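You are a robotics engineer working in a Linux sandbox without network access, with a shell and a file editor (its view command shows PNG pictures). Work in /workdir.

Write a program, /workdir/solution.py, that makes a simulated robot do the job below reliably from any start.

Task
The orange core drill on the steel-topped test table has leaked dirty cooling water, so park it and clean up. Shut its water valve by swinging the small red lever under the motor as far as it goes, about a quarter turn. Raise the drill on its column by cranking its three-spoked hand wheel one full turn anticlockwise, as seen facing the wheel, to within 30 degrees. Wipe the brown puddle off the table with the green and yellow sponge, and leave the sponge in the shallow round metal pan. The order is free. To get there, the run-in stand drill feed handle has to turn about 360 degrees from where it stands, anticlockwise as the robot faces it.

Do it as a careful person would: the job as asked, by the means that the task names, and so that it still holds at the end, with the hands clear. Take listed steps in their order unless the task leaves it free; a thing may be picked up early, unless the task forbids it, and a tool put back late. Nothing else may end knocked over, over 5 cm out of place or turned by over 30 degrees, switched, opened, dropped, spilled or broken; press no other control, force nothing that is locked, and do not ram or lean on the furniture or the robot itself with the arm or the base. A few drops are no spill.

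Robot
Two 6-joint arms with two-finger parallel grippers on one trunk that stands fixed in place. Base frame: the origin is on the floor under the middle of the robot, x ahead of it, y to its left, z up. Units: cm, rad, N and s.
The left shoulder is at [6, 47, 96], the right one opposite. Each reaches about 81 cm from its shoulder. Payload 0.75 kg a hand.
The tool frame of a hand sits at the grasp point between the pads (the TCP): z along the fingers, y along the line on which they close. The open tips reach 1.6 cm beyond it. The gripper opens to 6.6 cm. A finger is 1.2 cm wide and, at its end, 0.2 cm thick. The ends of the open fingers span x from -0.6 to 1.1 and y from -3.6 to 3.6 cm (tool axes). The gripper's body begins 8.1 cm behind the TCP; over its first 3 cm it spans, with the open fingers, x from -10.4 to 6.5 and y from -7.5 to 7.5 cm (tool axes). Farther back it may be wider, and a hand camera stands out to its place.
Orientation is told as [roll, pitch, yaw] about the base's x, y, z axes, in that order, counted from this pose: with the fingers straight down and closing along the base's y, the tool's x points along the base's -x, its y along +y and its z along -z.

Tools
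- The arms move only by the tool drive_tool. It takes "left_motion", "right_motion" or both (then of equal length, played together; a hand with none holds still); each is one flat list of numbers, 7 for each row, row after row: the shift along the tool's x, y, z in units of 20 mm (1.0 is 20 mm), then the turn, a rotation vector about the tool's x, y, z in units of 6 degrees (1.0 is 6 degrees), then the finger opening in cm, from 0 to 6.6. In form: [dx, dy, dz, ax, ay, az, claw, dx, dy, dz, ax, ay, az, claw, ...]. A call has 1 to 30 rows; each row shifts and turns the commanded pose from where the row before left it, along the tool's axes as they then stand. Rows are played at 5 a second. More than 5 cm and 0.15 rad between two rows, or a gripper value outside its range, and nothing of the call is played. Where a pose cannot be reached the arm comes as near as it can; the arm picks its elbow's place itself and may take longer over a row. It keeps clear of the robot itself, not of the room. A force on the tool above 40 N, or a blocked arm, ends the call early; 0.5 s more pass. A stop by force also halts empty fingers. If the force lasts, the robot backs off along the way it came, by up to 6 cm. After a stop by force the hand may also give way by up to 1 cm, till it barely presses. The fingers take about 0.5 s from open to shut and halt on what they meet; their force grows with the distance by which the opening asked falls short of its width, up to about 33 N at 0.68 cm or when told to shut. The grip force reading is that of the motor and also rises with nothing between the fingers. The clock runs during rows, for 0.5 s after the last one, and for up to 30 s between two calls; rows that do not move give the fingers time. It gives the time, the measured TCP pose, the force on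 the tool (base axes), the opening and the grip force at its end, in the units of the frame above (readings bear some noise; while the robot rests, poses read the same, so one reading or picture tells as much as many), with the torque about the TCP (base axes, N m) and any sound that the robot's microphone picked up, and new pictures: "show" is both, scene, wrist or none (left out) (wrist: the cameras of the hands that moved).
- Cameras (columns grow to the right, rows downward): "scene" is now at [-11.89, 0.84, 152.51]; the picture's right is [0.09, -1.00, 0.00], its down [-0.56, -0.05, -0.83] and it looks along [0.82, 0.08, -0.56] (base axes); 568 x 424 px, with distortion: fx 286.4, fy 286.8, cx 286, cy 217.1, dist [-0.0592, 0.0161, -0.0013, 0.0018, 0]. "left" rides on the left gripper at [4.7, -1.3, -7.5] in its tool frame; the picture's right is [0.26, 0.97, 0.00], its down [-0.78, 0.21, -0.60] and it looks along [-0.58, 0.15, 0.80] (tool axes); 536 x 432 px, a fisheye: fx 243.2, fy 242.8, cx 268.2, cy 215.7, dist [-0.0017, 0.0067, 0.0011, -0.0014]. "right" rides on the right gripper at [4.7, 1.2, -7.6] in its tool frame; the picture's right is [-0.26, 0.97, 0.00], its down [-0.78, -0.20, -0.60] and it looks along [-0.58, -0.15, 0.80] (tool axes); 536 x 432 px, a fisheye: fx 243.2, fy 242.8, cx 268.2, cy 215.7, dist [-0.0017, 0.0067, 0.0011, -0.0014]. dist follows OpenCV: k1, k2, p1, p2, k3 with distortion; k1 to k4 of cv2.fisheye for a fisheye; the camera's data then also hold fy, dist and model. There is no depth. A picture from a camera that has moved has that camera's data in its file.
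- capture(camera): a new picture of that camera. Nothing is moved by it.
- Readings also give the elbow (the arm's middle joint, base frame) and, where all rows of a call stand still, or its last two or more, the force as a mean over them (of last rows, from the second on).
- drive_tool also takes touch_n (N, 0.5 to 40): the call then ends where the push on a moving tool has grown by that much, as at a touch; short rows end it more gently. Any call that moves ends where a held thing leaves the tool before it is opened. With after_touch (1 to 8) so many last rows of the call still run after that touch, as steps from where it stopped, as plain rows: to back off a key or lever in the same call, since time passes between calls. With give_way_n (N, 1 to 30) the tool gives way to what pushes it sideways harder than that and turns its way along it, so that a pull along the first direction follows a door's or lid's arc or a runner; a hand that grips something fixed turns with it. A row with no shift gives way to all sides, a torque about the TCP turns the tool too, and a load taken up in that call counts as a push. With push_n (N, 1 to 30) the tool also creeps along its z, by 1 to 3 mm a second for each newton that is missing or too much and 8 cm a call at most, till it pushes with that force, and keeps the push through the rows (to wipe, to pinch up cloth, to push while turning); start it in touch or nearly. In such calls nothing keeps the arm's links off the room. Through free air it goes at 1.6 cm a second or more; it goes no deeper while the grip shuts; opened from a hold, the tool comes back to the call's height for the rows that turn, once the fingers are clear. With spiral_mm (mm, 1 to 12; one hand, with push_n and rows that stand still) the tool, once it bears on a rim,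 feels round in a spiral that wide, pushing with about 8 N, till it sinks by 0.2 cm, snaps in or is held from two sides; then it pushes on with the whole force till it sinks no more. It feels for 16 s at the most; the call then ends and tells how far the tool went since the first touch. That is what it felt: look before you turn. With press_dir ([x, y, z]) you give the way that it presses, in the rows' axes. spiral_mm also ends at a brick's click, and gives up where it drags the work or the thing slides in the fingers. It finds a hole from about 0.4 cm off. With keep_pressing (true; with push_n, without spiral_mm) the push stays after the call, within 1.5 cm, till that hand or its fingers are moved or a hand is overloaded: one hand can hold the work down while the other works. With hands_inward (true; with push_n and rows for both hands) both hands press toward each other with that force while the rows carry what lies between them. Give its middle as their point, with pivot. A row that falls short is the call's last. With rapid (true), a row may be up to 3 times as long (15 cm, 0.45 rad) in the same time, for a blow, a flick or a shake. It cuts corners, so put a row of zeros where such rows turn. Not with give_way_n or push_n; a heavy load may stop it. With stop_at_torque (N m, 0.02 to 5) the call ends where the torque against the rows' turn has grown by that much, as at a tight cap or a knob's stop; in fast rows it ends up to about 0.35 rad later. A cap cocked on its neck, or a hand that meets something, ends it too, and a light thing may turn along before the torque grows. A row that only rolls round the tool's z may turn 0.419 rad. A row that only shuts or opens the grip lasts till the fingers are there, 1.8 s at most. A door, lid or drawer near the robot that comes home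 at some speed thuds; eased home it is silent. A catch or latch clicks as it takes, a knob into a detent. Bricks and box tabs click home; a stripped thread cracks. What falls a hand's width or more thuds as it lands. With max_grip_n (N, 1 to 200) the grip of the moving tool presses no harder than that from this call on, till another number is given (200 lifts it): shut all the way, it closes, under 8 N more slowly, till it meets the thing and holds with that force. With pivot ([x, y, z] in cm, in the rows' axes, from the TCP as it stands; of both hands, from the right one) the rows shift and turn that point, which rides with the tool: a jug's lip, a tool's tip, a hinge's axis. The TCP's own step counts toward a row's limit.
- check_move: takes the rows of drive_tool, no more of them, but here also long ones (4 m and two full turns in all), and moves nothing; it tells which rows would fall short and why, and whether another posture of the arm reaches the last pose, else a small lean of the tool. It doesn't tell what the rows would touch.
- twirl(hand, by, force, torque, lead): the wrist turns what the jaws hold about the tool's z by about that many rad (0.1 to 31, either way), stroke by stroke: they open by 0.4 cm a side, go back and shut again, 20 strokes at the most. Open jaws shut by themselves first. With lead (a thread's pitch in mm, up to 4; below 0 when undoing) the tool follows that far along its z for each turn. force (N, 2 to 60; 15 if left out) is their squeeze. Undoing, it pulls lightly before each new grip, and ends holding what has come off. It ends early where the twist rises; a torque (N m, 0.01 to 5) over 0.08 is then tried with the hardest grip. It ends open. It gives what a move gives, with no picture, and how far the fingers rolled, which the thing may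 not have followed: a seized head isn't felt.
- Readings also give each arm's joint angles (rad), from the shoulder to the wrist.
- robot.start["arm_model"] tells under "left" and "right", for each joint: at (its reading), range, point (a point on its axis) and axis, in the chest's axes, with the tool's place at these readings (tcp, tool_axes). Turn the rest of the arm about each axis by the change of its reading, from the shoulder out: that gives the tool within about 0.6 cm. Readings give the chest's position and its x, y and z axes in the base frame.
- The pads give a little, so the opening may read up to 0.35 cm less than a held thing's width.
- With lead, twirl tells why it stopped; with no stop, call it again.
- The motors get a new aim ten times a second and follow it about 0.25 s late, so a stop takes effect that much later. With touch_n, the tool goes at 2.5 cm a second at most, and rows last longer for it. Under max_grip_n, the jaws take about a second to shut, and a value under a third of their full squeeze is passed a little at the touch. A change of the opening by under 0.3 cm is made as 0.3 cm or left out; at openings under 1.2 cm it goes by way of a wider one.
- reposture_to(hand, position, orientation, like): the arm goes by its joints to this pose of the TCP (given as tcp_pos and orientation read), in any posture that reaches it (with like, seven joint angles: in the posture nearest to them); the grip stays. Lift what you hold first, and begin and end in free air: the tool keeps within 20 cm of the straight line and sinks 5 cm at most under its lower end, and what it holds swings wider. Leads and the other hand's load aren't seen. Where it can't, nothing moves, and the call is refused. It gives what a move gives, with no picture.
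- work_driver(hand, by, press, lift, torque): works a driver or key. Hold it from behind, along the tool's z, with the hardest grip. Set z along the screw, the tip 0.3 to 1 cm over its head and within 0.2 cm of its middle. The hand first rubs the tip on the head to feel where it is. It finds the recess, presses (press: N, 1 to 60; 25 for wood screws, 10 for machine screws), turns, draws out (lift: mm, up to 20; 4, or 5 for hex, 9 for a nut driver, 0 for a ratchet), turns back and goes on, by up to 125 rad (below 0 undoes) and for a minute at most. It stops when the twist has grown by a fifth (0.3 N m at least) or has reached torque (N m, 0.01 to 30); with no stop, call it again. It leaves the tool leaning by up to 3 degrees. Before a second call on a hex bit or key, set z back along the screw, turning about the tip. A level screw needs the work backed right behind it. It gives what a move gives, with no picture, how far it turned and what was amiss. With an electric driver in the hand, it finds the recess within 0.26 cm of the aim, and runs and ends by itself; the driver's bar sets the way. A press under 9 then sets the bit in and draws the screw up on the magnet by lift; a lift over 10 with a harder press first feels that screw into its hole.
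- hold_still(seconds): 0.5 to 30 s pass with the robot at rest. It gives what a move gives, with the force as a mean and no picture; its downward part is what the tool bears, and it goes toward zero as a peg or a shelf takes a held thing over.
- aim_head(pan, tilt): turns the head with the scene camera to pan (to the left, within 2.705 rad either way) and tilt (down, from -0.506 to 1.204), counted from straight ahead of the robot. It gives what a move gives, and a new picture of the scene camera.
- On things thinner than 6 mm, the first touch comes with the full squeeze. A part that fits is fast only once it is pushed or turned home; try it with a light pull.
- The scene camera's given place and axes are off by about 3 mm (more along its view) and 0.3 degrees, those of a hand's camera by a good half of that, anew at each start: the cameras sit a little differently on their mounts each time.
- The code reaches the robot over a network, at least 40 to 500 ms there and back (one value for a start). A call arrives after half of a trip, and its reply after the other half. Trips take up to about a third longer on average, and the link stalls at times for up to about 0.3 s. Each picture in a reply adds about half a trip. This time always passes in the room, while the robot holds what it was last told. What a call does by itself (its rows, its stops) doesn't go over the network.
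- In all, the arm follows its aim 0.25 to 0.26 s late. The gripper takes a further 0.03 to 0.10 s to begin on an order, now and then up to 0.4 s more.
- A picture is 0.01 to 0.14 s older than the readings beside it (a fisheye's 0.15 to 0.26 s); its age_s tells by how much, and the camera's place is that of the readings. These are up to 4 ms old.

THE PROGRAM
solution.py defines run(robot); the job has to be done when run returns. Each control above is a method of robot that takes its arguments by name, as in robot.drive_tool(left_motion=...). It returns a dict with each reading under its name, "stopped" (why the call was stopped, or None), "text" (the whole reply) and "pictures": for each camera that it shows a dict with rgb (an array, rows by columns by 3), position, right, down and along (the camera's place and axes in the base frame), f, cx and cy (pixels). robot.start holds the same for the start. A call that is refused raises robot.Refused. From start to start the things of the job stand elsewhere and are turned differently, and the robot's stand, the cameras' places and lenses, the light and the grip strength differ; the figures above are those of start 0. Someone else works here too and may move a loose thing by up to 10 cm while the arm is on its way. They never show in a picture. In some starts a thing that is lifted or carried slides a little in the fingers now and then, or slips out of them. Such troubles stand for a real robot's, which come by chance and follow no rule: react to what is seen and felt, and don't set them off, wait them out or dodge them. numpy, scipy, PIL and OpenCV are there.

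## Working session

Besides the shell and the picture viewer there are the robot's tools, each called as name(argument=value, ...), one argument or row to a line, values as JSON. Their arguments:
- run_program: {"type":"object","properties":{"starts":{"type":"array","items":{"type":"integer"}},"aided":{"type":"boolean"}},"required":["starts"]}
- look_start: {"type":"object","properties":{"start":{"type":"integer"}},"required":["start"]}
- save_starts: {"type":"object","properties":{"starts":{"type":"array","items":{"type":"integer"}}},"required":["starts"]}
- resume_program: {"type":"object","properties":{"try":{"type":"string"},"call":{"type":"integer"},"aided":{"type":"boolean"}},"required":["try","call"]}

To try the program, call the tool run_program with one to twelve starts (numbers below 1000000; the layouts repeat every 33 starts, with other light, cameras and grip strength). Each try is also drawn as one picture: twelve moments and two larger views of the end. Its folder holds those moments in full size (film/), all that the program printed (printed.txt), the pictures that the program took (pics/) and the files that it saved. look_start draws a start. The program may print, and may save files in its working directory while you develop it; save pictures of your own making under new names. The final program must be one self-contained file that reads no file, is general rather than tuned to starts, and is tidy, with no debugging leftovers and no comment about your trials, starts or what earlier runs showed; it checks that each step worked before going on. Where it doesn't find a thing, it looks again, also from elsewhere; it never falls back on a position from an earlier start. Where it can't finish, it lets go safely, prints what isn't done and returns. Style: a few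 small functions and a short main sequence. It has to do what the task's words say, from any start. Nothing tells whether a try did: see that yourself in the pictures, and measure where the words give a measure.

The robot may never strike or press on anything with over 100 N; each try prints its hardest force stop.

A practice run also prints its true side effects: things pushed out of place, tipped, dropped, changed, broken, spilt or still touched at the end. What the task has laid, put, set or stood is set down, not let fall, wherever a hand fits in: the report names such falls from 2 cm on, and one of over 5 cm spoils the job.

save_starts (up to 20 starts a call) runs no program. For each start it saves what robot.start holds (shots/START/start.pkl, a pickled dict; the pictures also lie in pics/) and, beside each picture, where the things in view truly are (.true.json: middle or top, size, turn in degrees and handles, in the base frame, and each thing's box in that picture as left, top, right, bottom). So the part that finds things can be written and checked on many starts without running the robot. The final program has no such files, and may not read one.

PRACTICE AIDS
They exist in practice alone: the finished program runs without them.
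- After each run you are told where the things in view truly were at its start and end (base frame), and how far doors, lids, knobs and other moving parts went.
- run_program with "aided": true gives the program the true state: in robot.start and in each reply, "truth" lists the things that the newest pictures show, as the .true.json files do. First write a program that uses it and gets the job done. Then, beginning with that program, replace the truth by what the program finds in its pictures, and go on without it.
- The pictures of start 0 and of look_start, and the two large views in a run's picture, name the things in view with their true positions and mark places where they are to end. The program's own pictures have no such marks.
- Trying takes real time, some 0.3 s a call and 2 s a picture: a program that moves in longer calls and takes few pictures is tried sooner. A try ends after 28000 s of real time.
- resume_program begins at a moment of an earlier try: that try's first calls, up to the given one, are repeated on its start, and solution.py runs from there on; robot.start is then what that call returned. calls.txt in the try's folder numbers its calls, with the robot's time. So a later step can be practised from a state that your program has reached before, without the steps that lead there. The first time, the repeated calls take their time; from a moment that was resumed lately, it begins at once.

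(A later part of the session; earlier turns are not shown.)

```bash
cd /workdir && sed -n 700,1305p solution.py
```

```text
def raise_drill(arm):
    """Cranks the wheel stroke by stroke, till it is seen to have made its full turn."""
    bench = arm.bench
    for _ in range(9):
        bench.turned = seen_turn(scene_view(arm.robot, bench), bench, 30 * DEG) or bench.turned
        if bench.turned > FULL_TURN - 12 * DEG:
            break
        stroke(arm)
    if abs(bench.turned - FULL_TURN) > 25 * DEG:
        raise Failed(f"the hand wheel has turned {bench.turned / DEG:.0f} degrees instead of 360")


# ---------------------------------------------------------------- the water valve

LEVER_LENGTH = 5.4
ENTRY, CONTACT = xyz(0, -2.4, -4.5), xyz(0, -1.5, -3.6)


def seen_lever(view, pivot):
    """The pivot and the angle of the lever, the purest red near the expected pivot; None if not seen."""
    plane = pivot + xyz(0, *np.meshgrid(np.arange(-7, 13, 0.07), np.arange(-11, 6, 0.07)))
    red, green, blue = view.colours(plane)
    orange = np.where(red > 1.4 * np.maximum(green, blue) + 45, (green - blue) / (red + 1), 1)
    purest = min(np.quantile(orange, 0.008), 0.05)
    for middle, along, length, width in map(oblong, patches(plane, orange < purest + 0.03)):
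        along *= np.sign(along[Y] - along[Z])
        found = middle + (middle - place(view.pose)) * (LEVER_LENGTH / length - 1) - 2.15 * along
        if 4 < length < 7 and 0.7 < width < 2 and abs(found - pivot)[Z] < 2.5:
            return found, np.arctan2(along[Y], -along[Z])
    return None


def lever_path(pivot, start, end, facing):
    """The poses in which the shut fingers come behind the lever and follow it from one angle to the other."""
    arc = carry(turn(X, np.linspace(start, end, 8)), CONTACT[None])[:, 0]
    return shift(pivot + np.vstack([carry(turn(X, start), ENTRY), arc])) @ facing @ shift(xyz(x=-0.25))


def lever_look(pivot, facing, back=0.0):
    """The pose from which the hand's camera looks at the lever."""
    return lever_path(pivot, 30 * DEG, LEVER_SHUT, facing)[1] @ STAND_OFF @ shift(xyz(z=-back))


def plan_push(arm, pivot):
    """The tool's orientation and the wrist's bend for pushing the lever round."""
    plans, solids, leans = [], arm.bench.solids(), np.arange(-30, 31, 15) * DEG
    for yaw, pitch, roll, way in zip(*grid(leans, leans, 2 * leans, [-1, 1])):
        facing = turn(Z, yaw) @ turn(Y, pitch) @ frame(xyz(), xyz(x=1), xyz(y=-1)) @ turn(Z, roll)
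        entry, *arc = lever_path(pivot, LEVER_OPEN, LEVER_SHUT, facing)
        swing = [entry @ wrist_swing(entry, pose) for pose in arc]
        q, spare = arm.ease(np.array([lever_look(pivot, facing, 1), entry @ STAND_OFF, entry, *swing]), way)
        if spare > 0:
            room = min(arm.clearance(q, solids, 0, beyond=-5).min(), 3)
            worth = 3 * min(spare, 20 * DEG) + 0.25 * room - 0.8 * norm([yaw, pitch, roll / 2]) + 0.02 * way * arm.q[4]
            plans += [(worth, facing, way)] if room > 1 else []
    if not plans:
        raise Failed("the water valve is out of reach")
    return max(plans, key=lambda plan: plan[0])[1:]


def push_lever(arm, path):
    arm.grip(0)
    arm.move(path[0] @ shift(xyz(z=-2.5)), 0.4)
    if arm.move(path[0], 0.45):
        swing = [arm.pointing(pose) for pose in path[1:]]
        arm.glide(*swing, step=0.6)
        arm.glide(swing[3])
    arm.glide(arm.aim @ STAND_OFF)
    arm.grip(WIDE)


def shut_valve(arm):
    """Pushes the lever round till it is seen at the end of its swing, or near it and going no farther."""
    pivot, angles = PIVOT + place(arm.bench.carriage()), []
    facing, way = plan_push(arm, pivot)
    arm.travel(lever_look(pivot, facing, 1), way)
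    for attempt in range(8):
        arm.move(lever_look(pivot, facing), 0.7)
        seen = seen_lever(hand_view(arm), pivot)
        if seen is None:
            pivot = pivot + (xyz(-0.5, 2, -1.5) if attempt % 2 else xyz(-0.5, -2, 1))
            continue
        centred, (pivot, angle) = norm(seen[0] - pivot) < 1.5, seen
        if centred:
            angles.append(angle)
            slant = angles[0] - LEVER_OPEN  # the hand camera's own roll shows in the open lever's angle
            shut = LEVER_SHUT + (slant if abs(slant) < 8 * DEG else 0)
            stuck = len(angles) > 1 and angle < angles[-2] + 1.5 * DEG
            if angle > shut - (8 if stuck else 2) * DEG:
                return
            push_lever(arm, lever_path(pivot, angle, shut + 30 * DEG, facing))
    raise Failed("the water valve is not shut")


# ---------------------------------------------------------------- finding the sponge, the pan and the puddle

def front_of_table(z, step):
    return xyz(*np.meshgrid(np.arange(NEAR - 4, 3, step), np.arange(10, LEFT + 6, step), indexing="ij"), z)


def scourer(red, green, blue):
    """Where the colour is that of the sponge's green top."""
    return (2 * green - red - blue > 0.48 * green + 7) & (green > 1.25 * red)


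def seen_sponge(view):
    """The frame of the sponge, x along it, from its green top; None if not seen."""
    plane = front_of_table(TOP + SPONGE[Z], 0.1)
    for points in patches(plane, scourer(*view.colours(plane))):
        middle, along, length, width = oblong(points)
        sponge, sight = turn(Z, np.arctan2(along[Y], along[X])), middle - place(view.pose)
        across = unit(np.cross(sight, [0, 0, 1]))
        scale = norm(across @ sponge[:3, :3] * SPONGE) / (np.sqrt(12) * (points @ across).std())
        if 0.7 < scale < 1.25 and 8.4 < length * scale < 12.5 and 5.6 < width * scale < 9:
            return shift(middle + sight * (scale - 1) * (norm(sight) < 25) - xyz(z=SPONGE[Z] / 2)) @ sponge
    return None


def fit_sponge(view, sponge):
    """The frame of the sponge, tilt included, from the outline of its green layer."""
    outward = xyz([1, 0, -1, 0], [0, 1, 0, -1])
    in_view = outward @ place(inv(sponge) @ view.pose) > np.abs(outward) @ SPONGE / 2
    sunk = np.where(in_view[:, None], xyz(z=0.7), 0.06 * outward + xyz(z=0.1))
    middles = (outward + xyz(z=1)) * SPONGE / 2 - sunk
    edges = middles[:, None] + np.cross([0, 0, 1], outward)[:, None] * SPONGE * [[0.38], [-0.38]]
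    sponge, share = fit_outline(view, sponge, edges[:, ::-1], lambda r, g, b: -np.maximum(g - np.maximum(r, b), 0) / 8,
                                np.repeat([3, 0.1], 3), (25, 12, 6))
    if share < 0.6:
        raise Failed("the sponge does not lie as expected")
    return sponge


def rim_match(view, middles):
    """How well the pan's bright rim shows, for each of these places for the middle of its floor."""
    round_, radii = np.arange(0, 360, 5)[:, None] * DEG, PAN_RADIUS + np.array([-0.7, -0.15, 0.4])
    rings, match = xyz(radii * np.cos(round_), radii * np.sin(round_), PAN_HEIGHT), []
    for some in np.array_split(middles, 20):
        colours = view.colours(some[:, None, None] + rings)
        grey = np.where(colours.min(0) > 0.6 * colours.max(0) + 15, colours.min(0), np.nan)
        inner, rim, outer = np.moveaxis(np.log(grey + 20) / 0.12, -1, 0)
        match.append(np.nan_to_num(np.clip([rim - inner, rim - outer], -1, 1)).mean((0, 2)))
    return np.concatenate(match)


def seen_pan(view):
    """The middle of the pan's floor; None if not seen."""
    middles = xyz(*grid(np.arange(NEAR, -6, 0.3), np.arange(25, LEFT, 0.3)), TOP)
    match = rim_match(view, middles)
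    return middles[match.argmax()] if match.max() > 0.23 else None


def pan_offset(view, expected):
    """How far from its expected place the pan shows round the held sponge; None if it does not show."""
    offsets = xyz(*grid(*[np.arange(-4, 4.1, 0.25)] * 2, [-1, -0.5, 0, 0.5, 1]))
    match = rim_match(view, expected + offsets) - 0.01 * norm(offsets, axis=1)
    return offsets[match.argmax()] * xyz(1, 1) if match.max() > 0.14 else None


def seen_stains(view):
    """The patches of the table top that are tinted brown, largest first; the sponge's yellow is left out."""
    plane = front_of_table(TOP, 0.15)
    red, green, blue = view.colours(plane)
    steel = (gap(plane + xyz(z=3), FIXTURES) > 2.9) & (gap(plane, FIXTURES[:1]) < 0.1) & (red > 70) & (blue < 235)
    tint = (red - blue) / (red + 20)
    tint -= np.median(tint[steel]) if steel.any() else 0
    sponge = cv2.dilate(np.uint8((tint > 0.47) & (red > 70) | scourer(red, green, blue)), np.ones((25, 25))) > 0
    brown = cv2.morphologyEx(np.uint8(steel & ~sponge & (tint > 0.09)), cv2.MORPH_OPEN, np.ones((5, 5)))
    return patches(plane, cv2.morphologyEx(brown, cv2.MORPH_CLOSE, np.ones((11, 11))))  # closed across the glints


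def seen_puddle(view):
    """Points of the puddle, a stain about as large as a palm; None if not seen, or only in part."""
    return next((stain for stain in seen_stains(view) if 2100 < len(stain) < 4000), None)


def seen_dirt(view, bench):
    """The brown water that is left where the puddle was, apart from what the pan mirrors; None if there is none."""
    points = np.vstack(seen_stains(view) + [np.empty((0, 3))])
    points = points[gap(points, balls(bench.puddle[::25], 0)) < 1.5]
    points = points[norm(points - bench.pan, axis=1) > PAN_RADIUS + 2.5]
    return points if len(points) > 50 else None


# ---------------------------------------------------------------- planning the work with the sponge

PINCH, SPREAD, CARRY, DEPTH = 3.6, 4.0, 4.6, 2.45
CORNER = shift(xyz(0.85, 0, 1.6))
ALL_ROUND = np.arange(0, 360, 10) * DEG
OUTLINE = xyz(*grid(np.linspace(-4.6, 4.6, 5), np.linspace(-3.1, 3.1, 4)), 1.2)


def holding(tilt, height=-DEPTH):
    """The poses, in the sponge's frame, of a tool on its way to hold it: the fingertips that high over its top."""
    back = shift(xyz(z=-np.add(height, DEPTH) / np.cos(tilt)))
    return shift(xyz(-0.3, 0, SPONGE[Z] / 2 - DEPTH)) @ turn(Y, np.pi - tilt) @ inv(CORNER) @ back


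def pressing(yaw, tilt):
    """The poses of a tool whose fingertips rest on the sponge's top, in the sponge's frame."""
    return turn(Z, yaw) @ shift(xyz(0.5, 0, SPONGE[Z] / 2)) @ turn(Y, np.pi - tilt) @ inv(TIP)


def sponge_room(bench, paths):
    """The least room round the sponge on each path of frames."""
    points = carry(paths, OUTLINE)
    room = np.minimum(gap(points, bench.solids(without=["sponge"])), gap(carry(bench.pose, points), TRUNK) + 1)
    return room.min((-1, -2))


def wipes(bench, stain):
    """Paths of a sponge that goes sideways over the near part of the stain and back over the far part.

    Their corners are drawn in where they would meet the pan."""
    paths = []
    for facing in turn(Z, ALL_ROUND):
        seen, pan = carry(inv(facing), stain), carry(inv(facing), bench.pan[None])
        (near, right, _), (far, left, _) = seen.min(0) + xyz(3.0, -0.5), seen.max(0) - xyz(3.0, -0.5)
        corners = xyz([near, near, far, far], [right, left, left, right], TOP + SPONGE[Z] / 2)
        apart = np.copysign(np.maximum(np.abs(corners - pan) - SPONGE / 2, 0.01), corners - pan) * xyz(1, 1)
        corners += unit(apart) * np.clip(PAN_RADIUS - norm(apart, axis=1, keepdims=True), 0, 2.5)
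        paths.append(facing @ shift(corners))
    return np.array(paths)


def lays(bench):
    """Paths, of one frame each, of a sponge that lies in the pan: in its middle, unless the trunk overhangs that."""
    offsets = xyz(*grid([-1.1, 0, 1.1], [-1.1, 0, 1.1]))
    room = np.minimum(gap(carry(bench.pose, bench.pan + offsets + xyz(z=6)), TRUNK), 4.5)
    spot = bench.pan + offsets[np.argmax(room - 0.1 * norm(offsets, axis=1))]
    return shift(spot + xyz(z=SPONGE[Z] / 2 + 0.3)) @ turn(Z, ALL_ROUND[:, None])


def ferrying(start, goals, bow):
    """The frames of a sponge on a bowed way to over each goal, just high enough to pass the pan's rim."""
    share = np.linspace(1, 0, 5)[:, None]
    back, yaw = (place(start) - place(goals))[:, None] * xyz(1, 1), twist(inv(goals) @ start)[:, Z, None]
    by = back * share + np.cross([0, 0, bow], back) * np.sin(np.pi * share)
    return lifted(shift(by) @ goals[:, None] @ turn(Z, yaw * share.T), CARRY)


def rate_held(arm, tilt, paths):
    """How freely the held sponge can follow each path."""
    ease = arm.rate(paths @ holding(tilt), arm.bench.solids(without=["sponge"]), PINCH, beyond=-2)
    return ease + 0.05 * np.minimum(sponge_room(arm.bench, paths), 0)


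def rate_onward(arm, tilt, paths, later=1.0):
    """For each heading of the held sponge: the worth of the best of these paths that it is readily turned to."""
    return maximum_filter1d(np.minimum(rate_held(arm, tilt, paths), later), 13, mode="wrap")


def plan_ferry(arm, tilt, start, paths):
    """The way there and the frames of the best of these paths, from which the pan can still be reached."""
    enough, plans = np.minimum(3 * rate_onward(arm, tilt, lays(arm.bench)), 0.7), []
    for bow in (0, -0.35, 0.35):
        ways = ferrying(start, paths[:, 0], bow)
        worth = np.minimum(rate_held(arm, tilt, np.concatenate([ways, paths], 1)), enough)
        worth -= 0.1 * norm(twist(inv(start) @ paths[:, 0]), axis=1) + 0.15 * abs(bow)
        plans += zip(worth, ways, paths)
    return max(plans, key=lambda plan: plan[0])[1:]


def plan_holds(arm, sponges):
    """For each frame of the sponge: the worth, the end and the tilt of the best way to take it."""
    bench, plans = arm.bench, []
    onward = shift((bench.puddle.mean(0) - place(sponges))[:, None] * xyz(1, 1) * xyz(*[[0, 0, 0.2, 0.4]] * 3))
    free = (sponge_room(bench, lifted(onward @ sponges[:, None], [2, CARRY, CARRY, CARRY])) + 0.5) / 2
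    for tilt in np.arange(15, 36, 5) * DEG:
        rest = rate_onward(arm, tilt, wipes(bench, bench.puddle), rate_onward(arm, tilt, lays(bench)))
        for end in (0, np.pi):
            paths = sponges[:, None] @ turn(Z, end) @ holding(tilt, [6, 2, -DEPTH])
            pick = np.minimum(arm.rate(paths, bench.solids(without=["sponge"]), WIDE, beyond=-2), free)
            later = np.interp(twist(sponges)[:, Z] + end, ALL_ROUND, rest, period=2 * np.pi)
            worth = 0.8 * np.minimum(pick, 3 * later) + 0.2 * np.minimum(pick, later)
            plans.append(np.broadcast_arrays(worth, end, tilt))
    plans = np.array(plans)
    return plans[plans[:, 0].argmax(0), :, np.arange(len(sponges))]


def plan_nudge(arm):
    """The frames in which the sponge is slid and turned to where it is easier to take, and the tool's pose on it."""
    bench = arm.bench
    x, y, yaw = grid([-2.5, -1.2, 0, 1.2], np.arange(-9, 4, 3), np.arange(-75, 76, 15) * DEG)
    shifts = shift(xyz(x, y)[:, None] * np.array([0, 0.4, 0.7, 0.9, 1])[:, None])
    paths = shifts @ bench.sponge @ turn(Z, yaw[:, None] * np.array([0, 0.1, 0.4, 0.7, 1]))
    clear = sponge_room(bench, paths) > min(0.3, sponge_room(bench, bench.sponge[None]) - 0.1)
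    clear &= place(paths)[:, -1, Y] < max(LEFT - 4, place(bench.sponge)[Y] + 0.1)
    paths, effort = paths[clear], norm([2 * x, y, 4 * yaw], axis=0)[clear]
    worth = np.clip(plan_holds(arm, paths[:, -1])[:, 0], 0, 0.65)
    worth -= 0.012 * effort + 0.03 * (worth < 0.2) * norm(place(paths[:, -1]) - bench.puddle.mean(0), axis=1)
    presses = pressing(*grid(ALL_ROUND, [25 * DEG, 35 * DEG, 45 * DEG]))
    for k in np.argsort(-worth)[:40]:
        poses = np.concatenate([paths[k, :1] @ presses[:, None] @ STAND_OFF, paths[k] @ presses[:, None]], 1)
        ease = arm.rate(poses, bench.solids(without=["sponge"]), SPREAD, beyond=-1)
        if ease.max() > 0.1:
            return paths[k], presses[ease.argmax()]
    raise Failed("the sponge is out of reach")


# ---------------------------------------------------------------- cleaning up

def lookouts(arm):
    """Takes the arm home, then to places over the table, and gives the pictures that can be had from each."""
    for spot in (None, xyz(-14, 50, TOP), xyz(-20, 38, TOP), xyz(-10, 58, TOP)):
        if spot is None:
            arm.go_home()
        else:
            poses = shift(spot) @ pressing(*grid(ALL_ROUND, [0, 15 * DEG, 30 * DEG])) @ shift(xyz(z=-20))
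            ease = arm.rate(poses[:, None], arm.bench.solids(), WIDE)
            if ease.max() <= 0:
                continue
            arm.travel(poses[ease.argmax()])
        yield scene_view(arm.robot, arm.bench)
        yield hand_view(arm)


def survey(arm):
    """Finds where the sponge and the pan are now, and the puddle if that has not been seen yet.

    Gives the picture from the lookout that has shown the puddle."""
    bench, views, missing = arm.bench, [], {"sponge": seen_sponge, "pan": seen_pan}
    for view in lookouts(arm):
        if bench.puddle is None:
            bench.puddle = bench.dirt = seen_puddle(view)
            bench.lookout = len(views)
        views.append(view)
        for name, find in list(missing.items()):
            found = find(view)
            if found is not None:
                setattr(bench, name, found)
                del missing[name]
        if not missing and bench.puddle is not None and len(views) > bench.lookout:
            return views[bench.lookout]
    raise Failed(f"the {' and the '.join(missing) or 'puddle'} could not be found")


def pan_moved(arm):
    """Looks whether the pan has been put elsewhere, and takes note of where."""
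    pan = seen_pan(scene_view(arm.robot, arm.bench))
    moved = pan is not None and norm(pan - arm.bench.pan) > 1.5
    if moved:
        arm.bench.pan = pan
    return moved


def approach(arm, sponge, look):
    """Comes to this pose in the sponge's frame, and gives that frame as the arm's camera tells it."""
    arm.travel(sponge @ look)
    view = hand_view(arm)
    seen = seen_sponge(view)
    if seen is not None:
        moved, yaw = place(seen - sponge), wrap(twist(inv(sponge) @ seen)[Z], np.pi)
        if norm(moved) < 4 and abs(yaw) < 15 * DEG:
            return fit_sponge(view, shift(moved) @ sponge @ turn(Z, yaw))
    raise Failed("the sponge is no longer where it was")


def nudge(arm):
    """Slides and turns the sponge under the fingertips."""
    frames, press = plan_nudge(arm)
    felt = approach(arm, frames[0], lifted(press @ STAND_OFF, 1))
    path = shift(place(felt - frames[0])) @ frames @ press
    arm.grip(SPREAD)
    arm.move(lifted(path[0], 0.5), 0.4)
    arm.glide(*lifted(path, -1.7), step=0.8)
    arm.move(lifted(arm.pose, 4), 1.0)


def touches_pan(bench):
    return norm((carry(bench.sponge, OUTLINE) - bench.pan)[:, :2], axis=1).min() < PAN_RADIUS + 1.3


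def rake(arm):
    """Draws a sponge that may lean on the pan's rim off it, to the side where most of it lies."""
    bench = arm.bench
    out = (place(bench.sponge) - bench.pan) * xyz(1, 1)
    inward, outward = ([3, 3, 1, -1], [8, 2.2, 1, 0.7]), ([1, 1, 7, 13.5], [8, 2.6, 2.6, 1.3])
    radii, heights = inward if norm(out) < PAN_RADIUS else outward
    line = shift(bench.pan + np.outer(radii, unit(out)) + xyz(z=heights))
    paths = line @ pressing(*grid(ALL_ROUND, [0, 15 * DEG, 30 * DEG]))[:, None]
    path = paths[arm.rate(paths, bench.solids(without=["sponge"]), WIDE, beyond=-2).argmax()]
    arm.travel(path[0])
    arm.grip(2.0)
    for pose in [*path, lifted(path[-1], 5)]:
        arm.move(pose, 0.6)


def check_hold(arm):
    if arm.squeeze < 4.5:
        raise Failed("the sponge is not held")


def stir(arm):
    """Moves the fingertips once round a small circle."""
    circle = shift(1.3 * xyz(np.cos(ALL_ROUND[::4]), np.sin(ALL_ROUND[::4]))) @ arm.pose
    arm.glide(*map(arm.pointing, circle), arm.aim)


def lies_flat(arm, sponge, within):
    """Whether the sponge is seen in this frame, neither lifted nor tilted by more than that."""
    with suppress(Failed):
        off = inv(sponge) @ fit_sponge(hand_view(arm), sponge)
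        return norm(twist(off)[:2]) < within and place(off)[Z] < 1.5
    return False


def release(arm, tilt, sponge):
    """Lets go of the sponge. If it stays wedged between the fingers or clings to one, it is put down again."""
    low = arm.pose
    arm.let_go()
    for _ in range(4):
        if lies_flat(arm, sponge, 9 * DEG):
            return
        arm.grip(SPREAD)
        if arm.squeeze > 2:
            arm.move(low, 0.4, step=0.6)
            arm.let_go()
        else:
            arm.move(sponge @ holding(tilt, -1.2), 0.5, step=0.6)
            stir(arm)
            arm.move(lifted(arm.pose, 4), 1.0)
            arm.grip(WIDE)
    raise Failed("the sponge does not lie flat")


def sink(arm, goal):
    """Steers the corners of the fingertips to their place at this pose."""
    by = place((goal - arm.pose) @ CORNER)
    by -= arm.pose[:3, Z] * min(by @ arm.pose[:3, Z], 0)  # drawing back would bring the joints' backlash into play
    arm.glide(arm.pointing(shift(by) @ arm.pose), step=0.5)


def take(arm, end, tilt):
    """Grips the sponge. The jaws barely span it, and a finger that catches on its edge would roll it over.

    Gives the shift from where things are to where the arm reckons them."""
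    sponge = arm.bench.sponge @ turn(Z, end)
    felt = approach(arm, sponge, holding(tilt, 6))
    arm.move(felt @ holding(tilt, 3.5), 0.4)
    for step, height in enumerate([2, 1, 0.35, 0.35, 0.35]):
        sink(arm, felt @ holding(tilt, height))
        felt = fit_sponge(hand_view(arm), felt)
        if step > 1 and abs(place(inv(felt) @ arm.pose @ CORNER)[Y]) < 0.06:
            break
    sink(arm, felt @ holding(tilt, -1.3))
    if not lies_flat(arm, felt, 2.5 * DEG):
        release(arm, tilt, felt)
        raise Failed("a finger caught on the sponge's edge")
    arm.glide(arm.pointing(felt @ holding(tilt)), step=0.5)
    arm.grip(PINCH)
    check_hold(arm)
    return shift(place(felt - sponge))


def ferry(arm, tilt, error, paths):
    """Carries the held sponge to over the start of the best of these paths, and gives the tool's poses on that path."""
    way, path = plan_ferry(arm, tilt, inv(error) @ arm.pose @ inv(holding(tilt)), paths)
    for pose in error @ way @ holding(tilt):
        if not arm.move(pose, 0.7):
            raise Failed("the sponge could not be carried")
        check_hold(arm)
    return error @ path @ holding(tilt)


def wipe(arm, tilt, error):
    """Rubs the sponge twice round over the dirt, pressed lightly onto the table."""
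    for _ in range(3):
        path = ferry(arm, tilt, error, wipes(arm.bench, arm.bench.dirt))
        if not pan_moved(arm):
            break
    arm.move(path[0], 0.5)
    for pose in lifted(np.r_[path, path], -1.3):
        if not arm.glide(pose, step=1.2):
            arm.glide(pose, step=1.2)
        check_hold(arm)


def over_pan(arm, tilt, error):
    """Carries the sponge over the pan, wherever that is seen now, and gives the tool's pose for laying it in."""
    bench = arm.bench
    for _ in range(5):
        goal = ferry(arm, tilt, error, lays(bench))[0]
        if pan_moved(arm):
            continue
        off = pan_offset(hand_view(arm), bench.pan + place(error))
        if off is None:
            ferry(arm, tilt, error, wipes(bench, bench.puddle))  # out of the way, for a better look
            if not pan_moved(arm):
                return ferry(arm, tilt, error, lays(bench))[0]
        elif norm(off) < 1.2:
            return shift(off) @ goal
        else:
            error = shift(off) @ error
    raise Failed("the pan was not found")


def lay(arm, tilt, goal):
    """Sets the sponge down in the pan. Stirring gets it off the rim and leaves room all round for letting go."""
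    arm.move(lifted(goal, 3.5), 0.3)
    arm.move(goal, 0.5)
    sponge = arm.pose @ inv(holding(tilt))
    stir(arm)
    release(arm, tilt, sponge)


def use_sponge(arm, end, tilt):
    """Takes the sponge, wipes until the table is clean and lays the sponge in the pan, or else back on the table."""
    bench, error = arm.bench, take(arm, end, tilt)
    low = place(arm.pose)[Z]
    try:
        for _ in range(3):
            if bench.dirt is not None:
                wipe(arm, tilt, error)
            goal = over_pan(arm, tilt, error)
            bench.dirt = seen_dirt(scene_view(arm.robot, bench), bench)
            if bench.dirt is None:
                break
    except Failed:
        check_hold(arm)
        with suppress(Failed):
            ferry(arm, tilt, error, wipes(bench, bench.puddle))
        arm.move(lifted(arm.pose, low - place(arm.pose)[Z]))
        release(arm, tilt, arm.pose @ inv(holding(tilt)))
        raise
    lay(arm, tilt, goal)


def clean_up(arm):
    """Looks and acts by turns, till the sponge is seen in the pan and the table clean."""
    bench, laid, mishap = arm.bench, False, None
    for attempt in range(10):
        view = survey(arm)
        if laid and norm((place(bench.sponge) - bench.pan)[:2]) < 3:
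            bench.dirt = seen_dirt(view, bench)
            if bench.dirt is None:
                return
        worth, *hold = plan_holds(arm, bench.sponge[None])[0]
        try:
            laid = False
            if mishap and touches_pan(bench):
                rake(arm)
            elif worth < max(0.35 - 0.08 * attempt, 0.05):
                nudge(arm)
            else:
                use_sponge(arm, *hold)
                laid = True
            mishap = None
        except Failed as failure:
            mishap = failure
        arm.let_go()
    raise Failed(mishap or "the table is not clean, or the sponge not in the pan")


# ---------------------------------------------------------------- the job

def scene_pictures(robot):
    yield robot.start["pictures"]["scene"]
    for pan in (0.0, 0.4, -0.4, 0.8, -0.8):
        yield robot.aim_head(pan=pan, tilt=0.6)["pictures"]["scene"]


def find_bench(robot):
    """The bench with its hand wheel, looked for with the head turned other ways if they are not seen at first."""
    for picture in scene_pictures(robot):
        bench = fit_bench(picture)
        view = bench and View(picture, bench.pose, bench.mount)
        phase = bench and seen_turn(view, bench, 60 * DEG)
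        if phase is not None:
            bench.phase = phase
            bench.puddle = bench.dirt = seen_puddle(view)
            return bench
    return None


def nearest(arms, x, y):
    return min(arms, key=lambda arm: norm(place(arm.shoulder)[:2] - [x, y]))


def carry_out(step, arm):
    """Does one step; where it fails, lets go and tries once more. Gives what was amiss in the end, if anything."""
    for _ in range(2):
        try:
            return step(arm)
        except (Failed, arm.robot.Refused) as failure:
            amiss = failure
        with suppress(Failed, arm.robot.Refused):
            arm.let_go()
    return amiss


def run(robot):
    bench = find_bench(robot)
    if bench is None:
        print("NOT DONE: nothing of the job, as the table with the drill was not found.")
        return
    arms = [Arm(robot, bench, name) for name in ("left", "right")]
    at_drill, at_puddle = nearest(arms, -25, 0), nearest(arms, -15, 50)
    steps = [("raise the drill", raise_drill, at_drill),
             ("shut the water valve", shut_valve, at_drill),
             ("take the hand clear of the drill", Arm.go_home, at_drill),
             ("wipe up and leave the sponge in the pan", clean_up, at_puddle),
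             ("take the hand clear of the table", Arm.go_home, at_puddle),
             ("raise the drill", raise_drill, at_drill),  # only a look, unless the wheel has run back
             ("take the hand clear of the drill", Arm.go_home, at_drill)]
    for what, amiss in {what: carry_out(step, arm) for what, step, arm in steps}.items():
        print(f"NOT DONE: could not {what}: {amiss}." if amiss else f"Done: {what}.")
```

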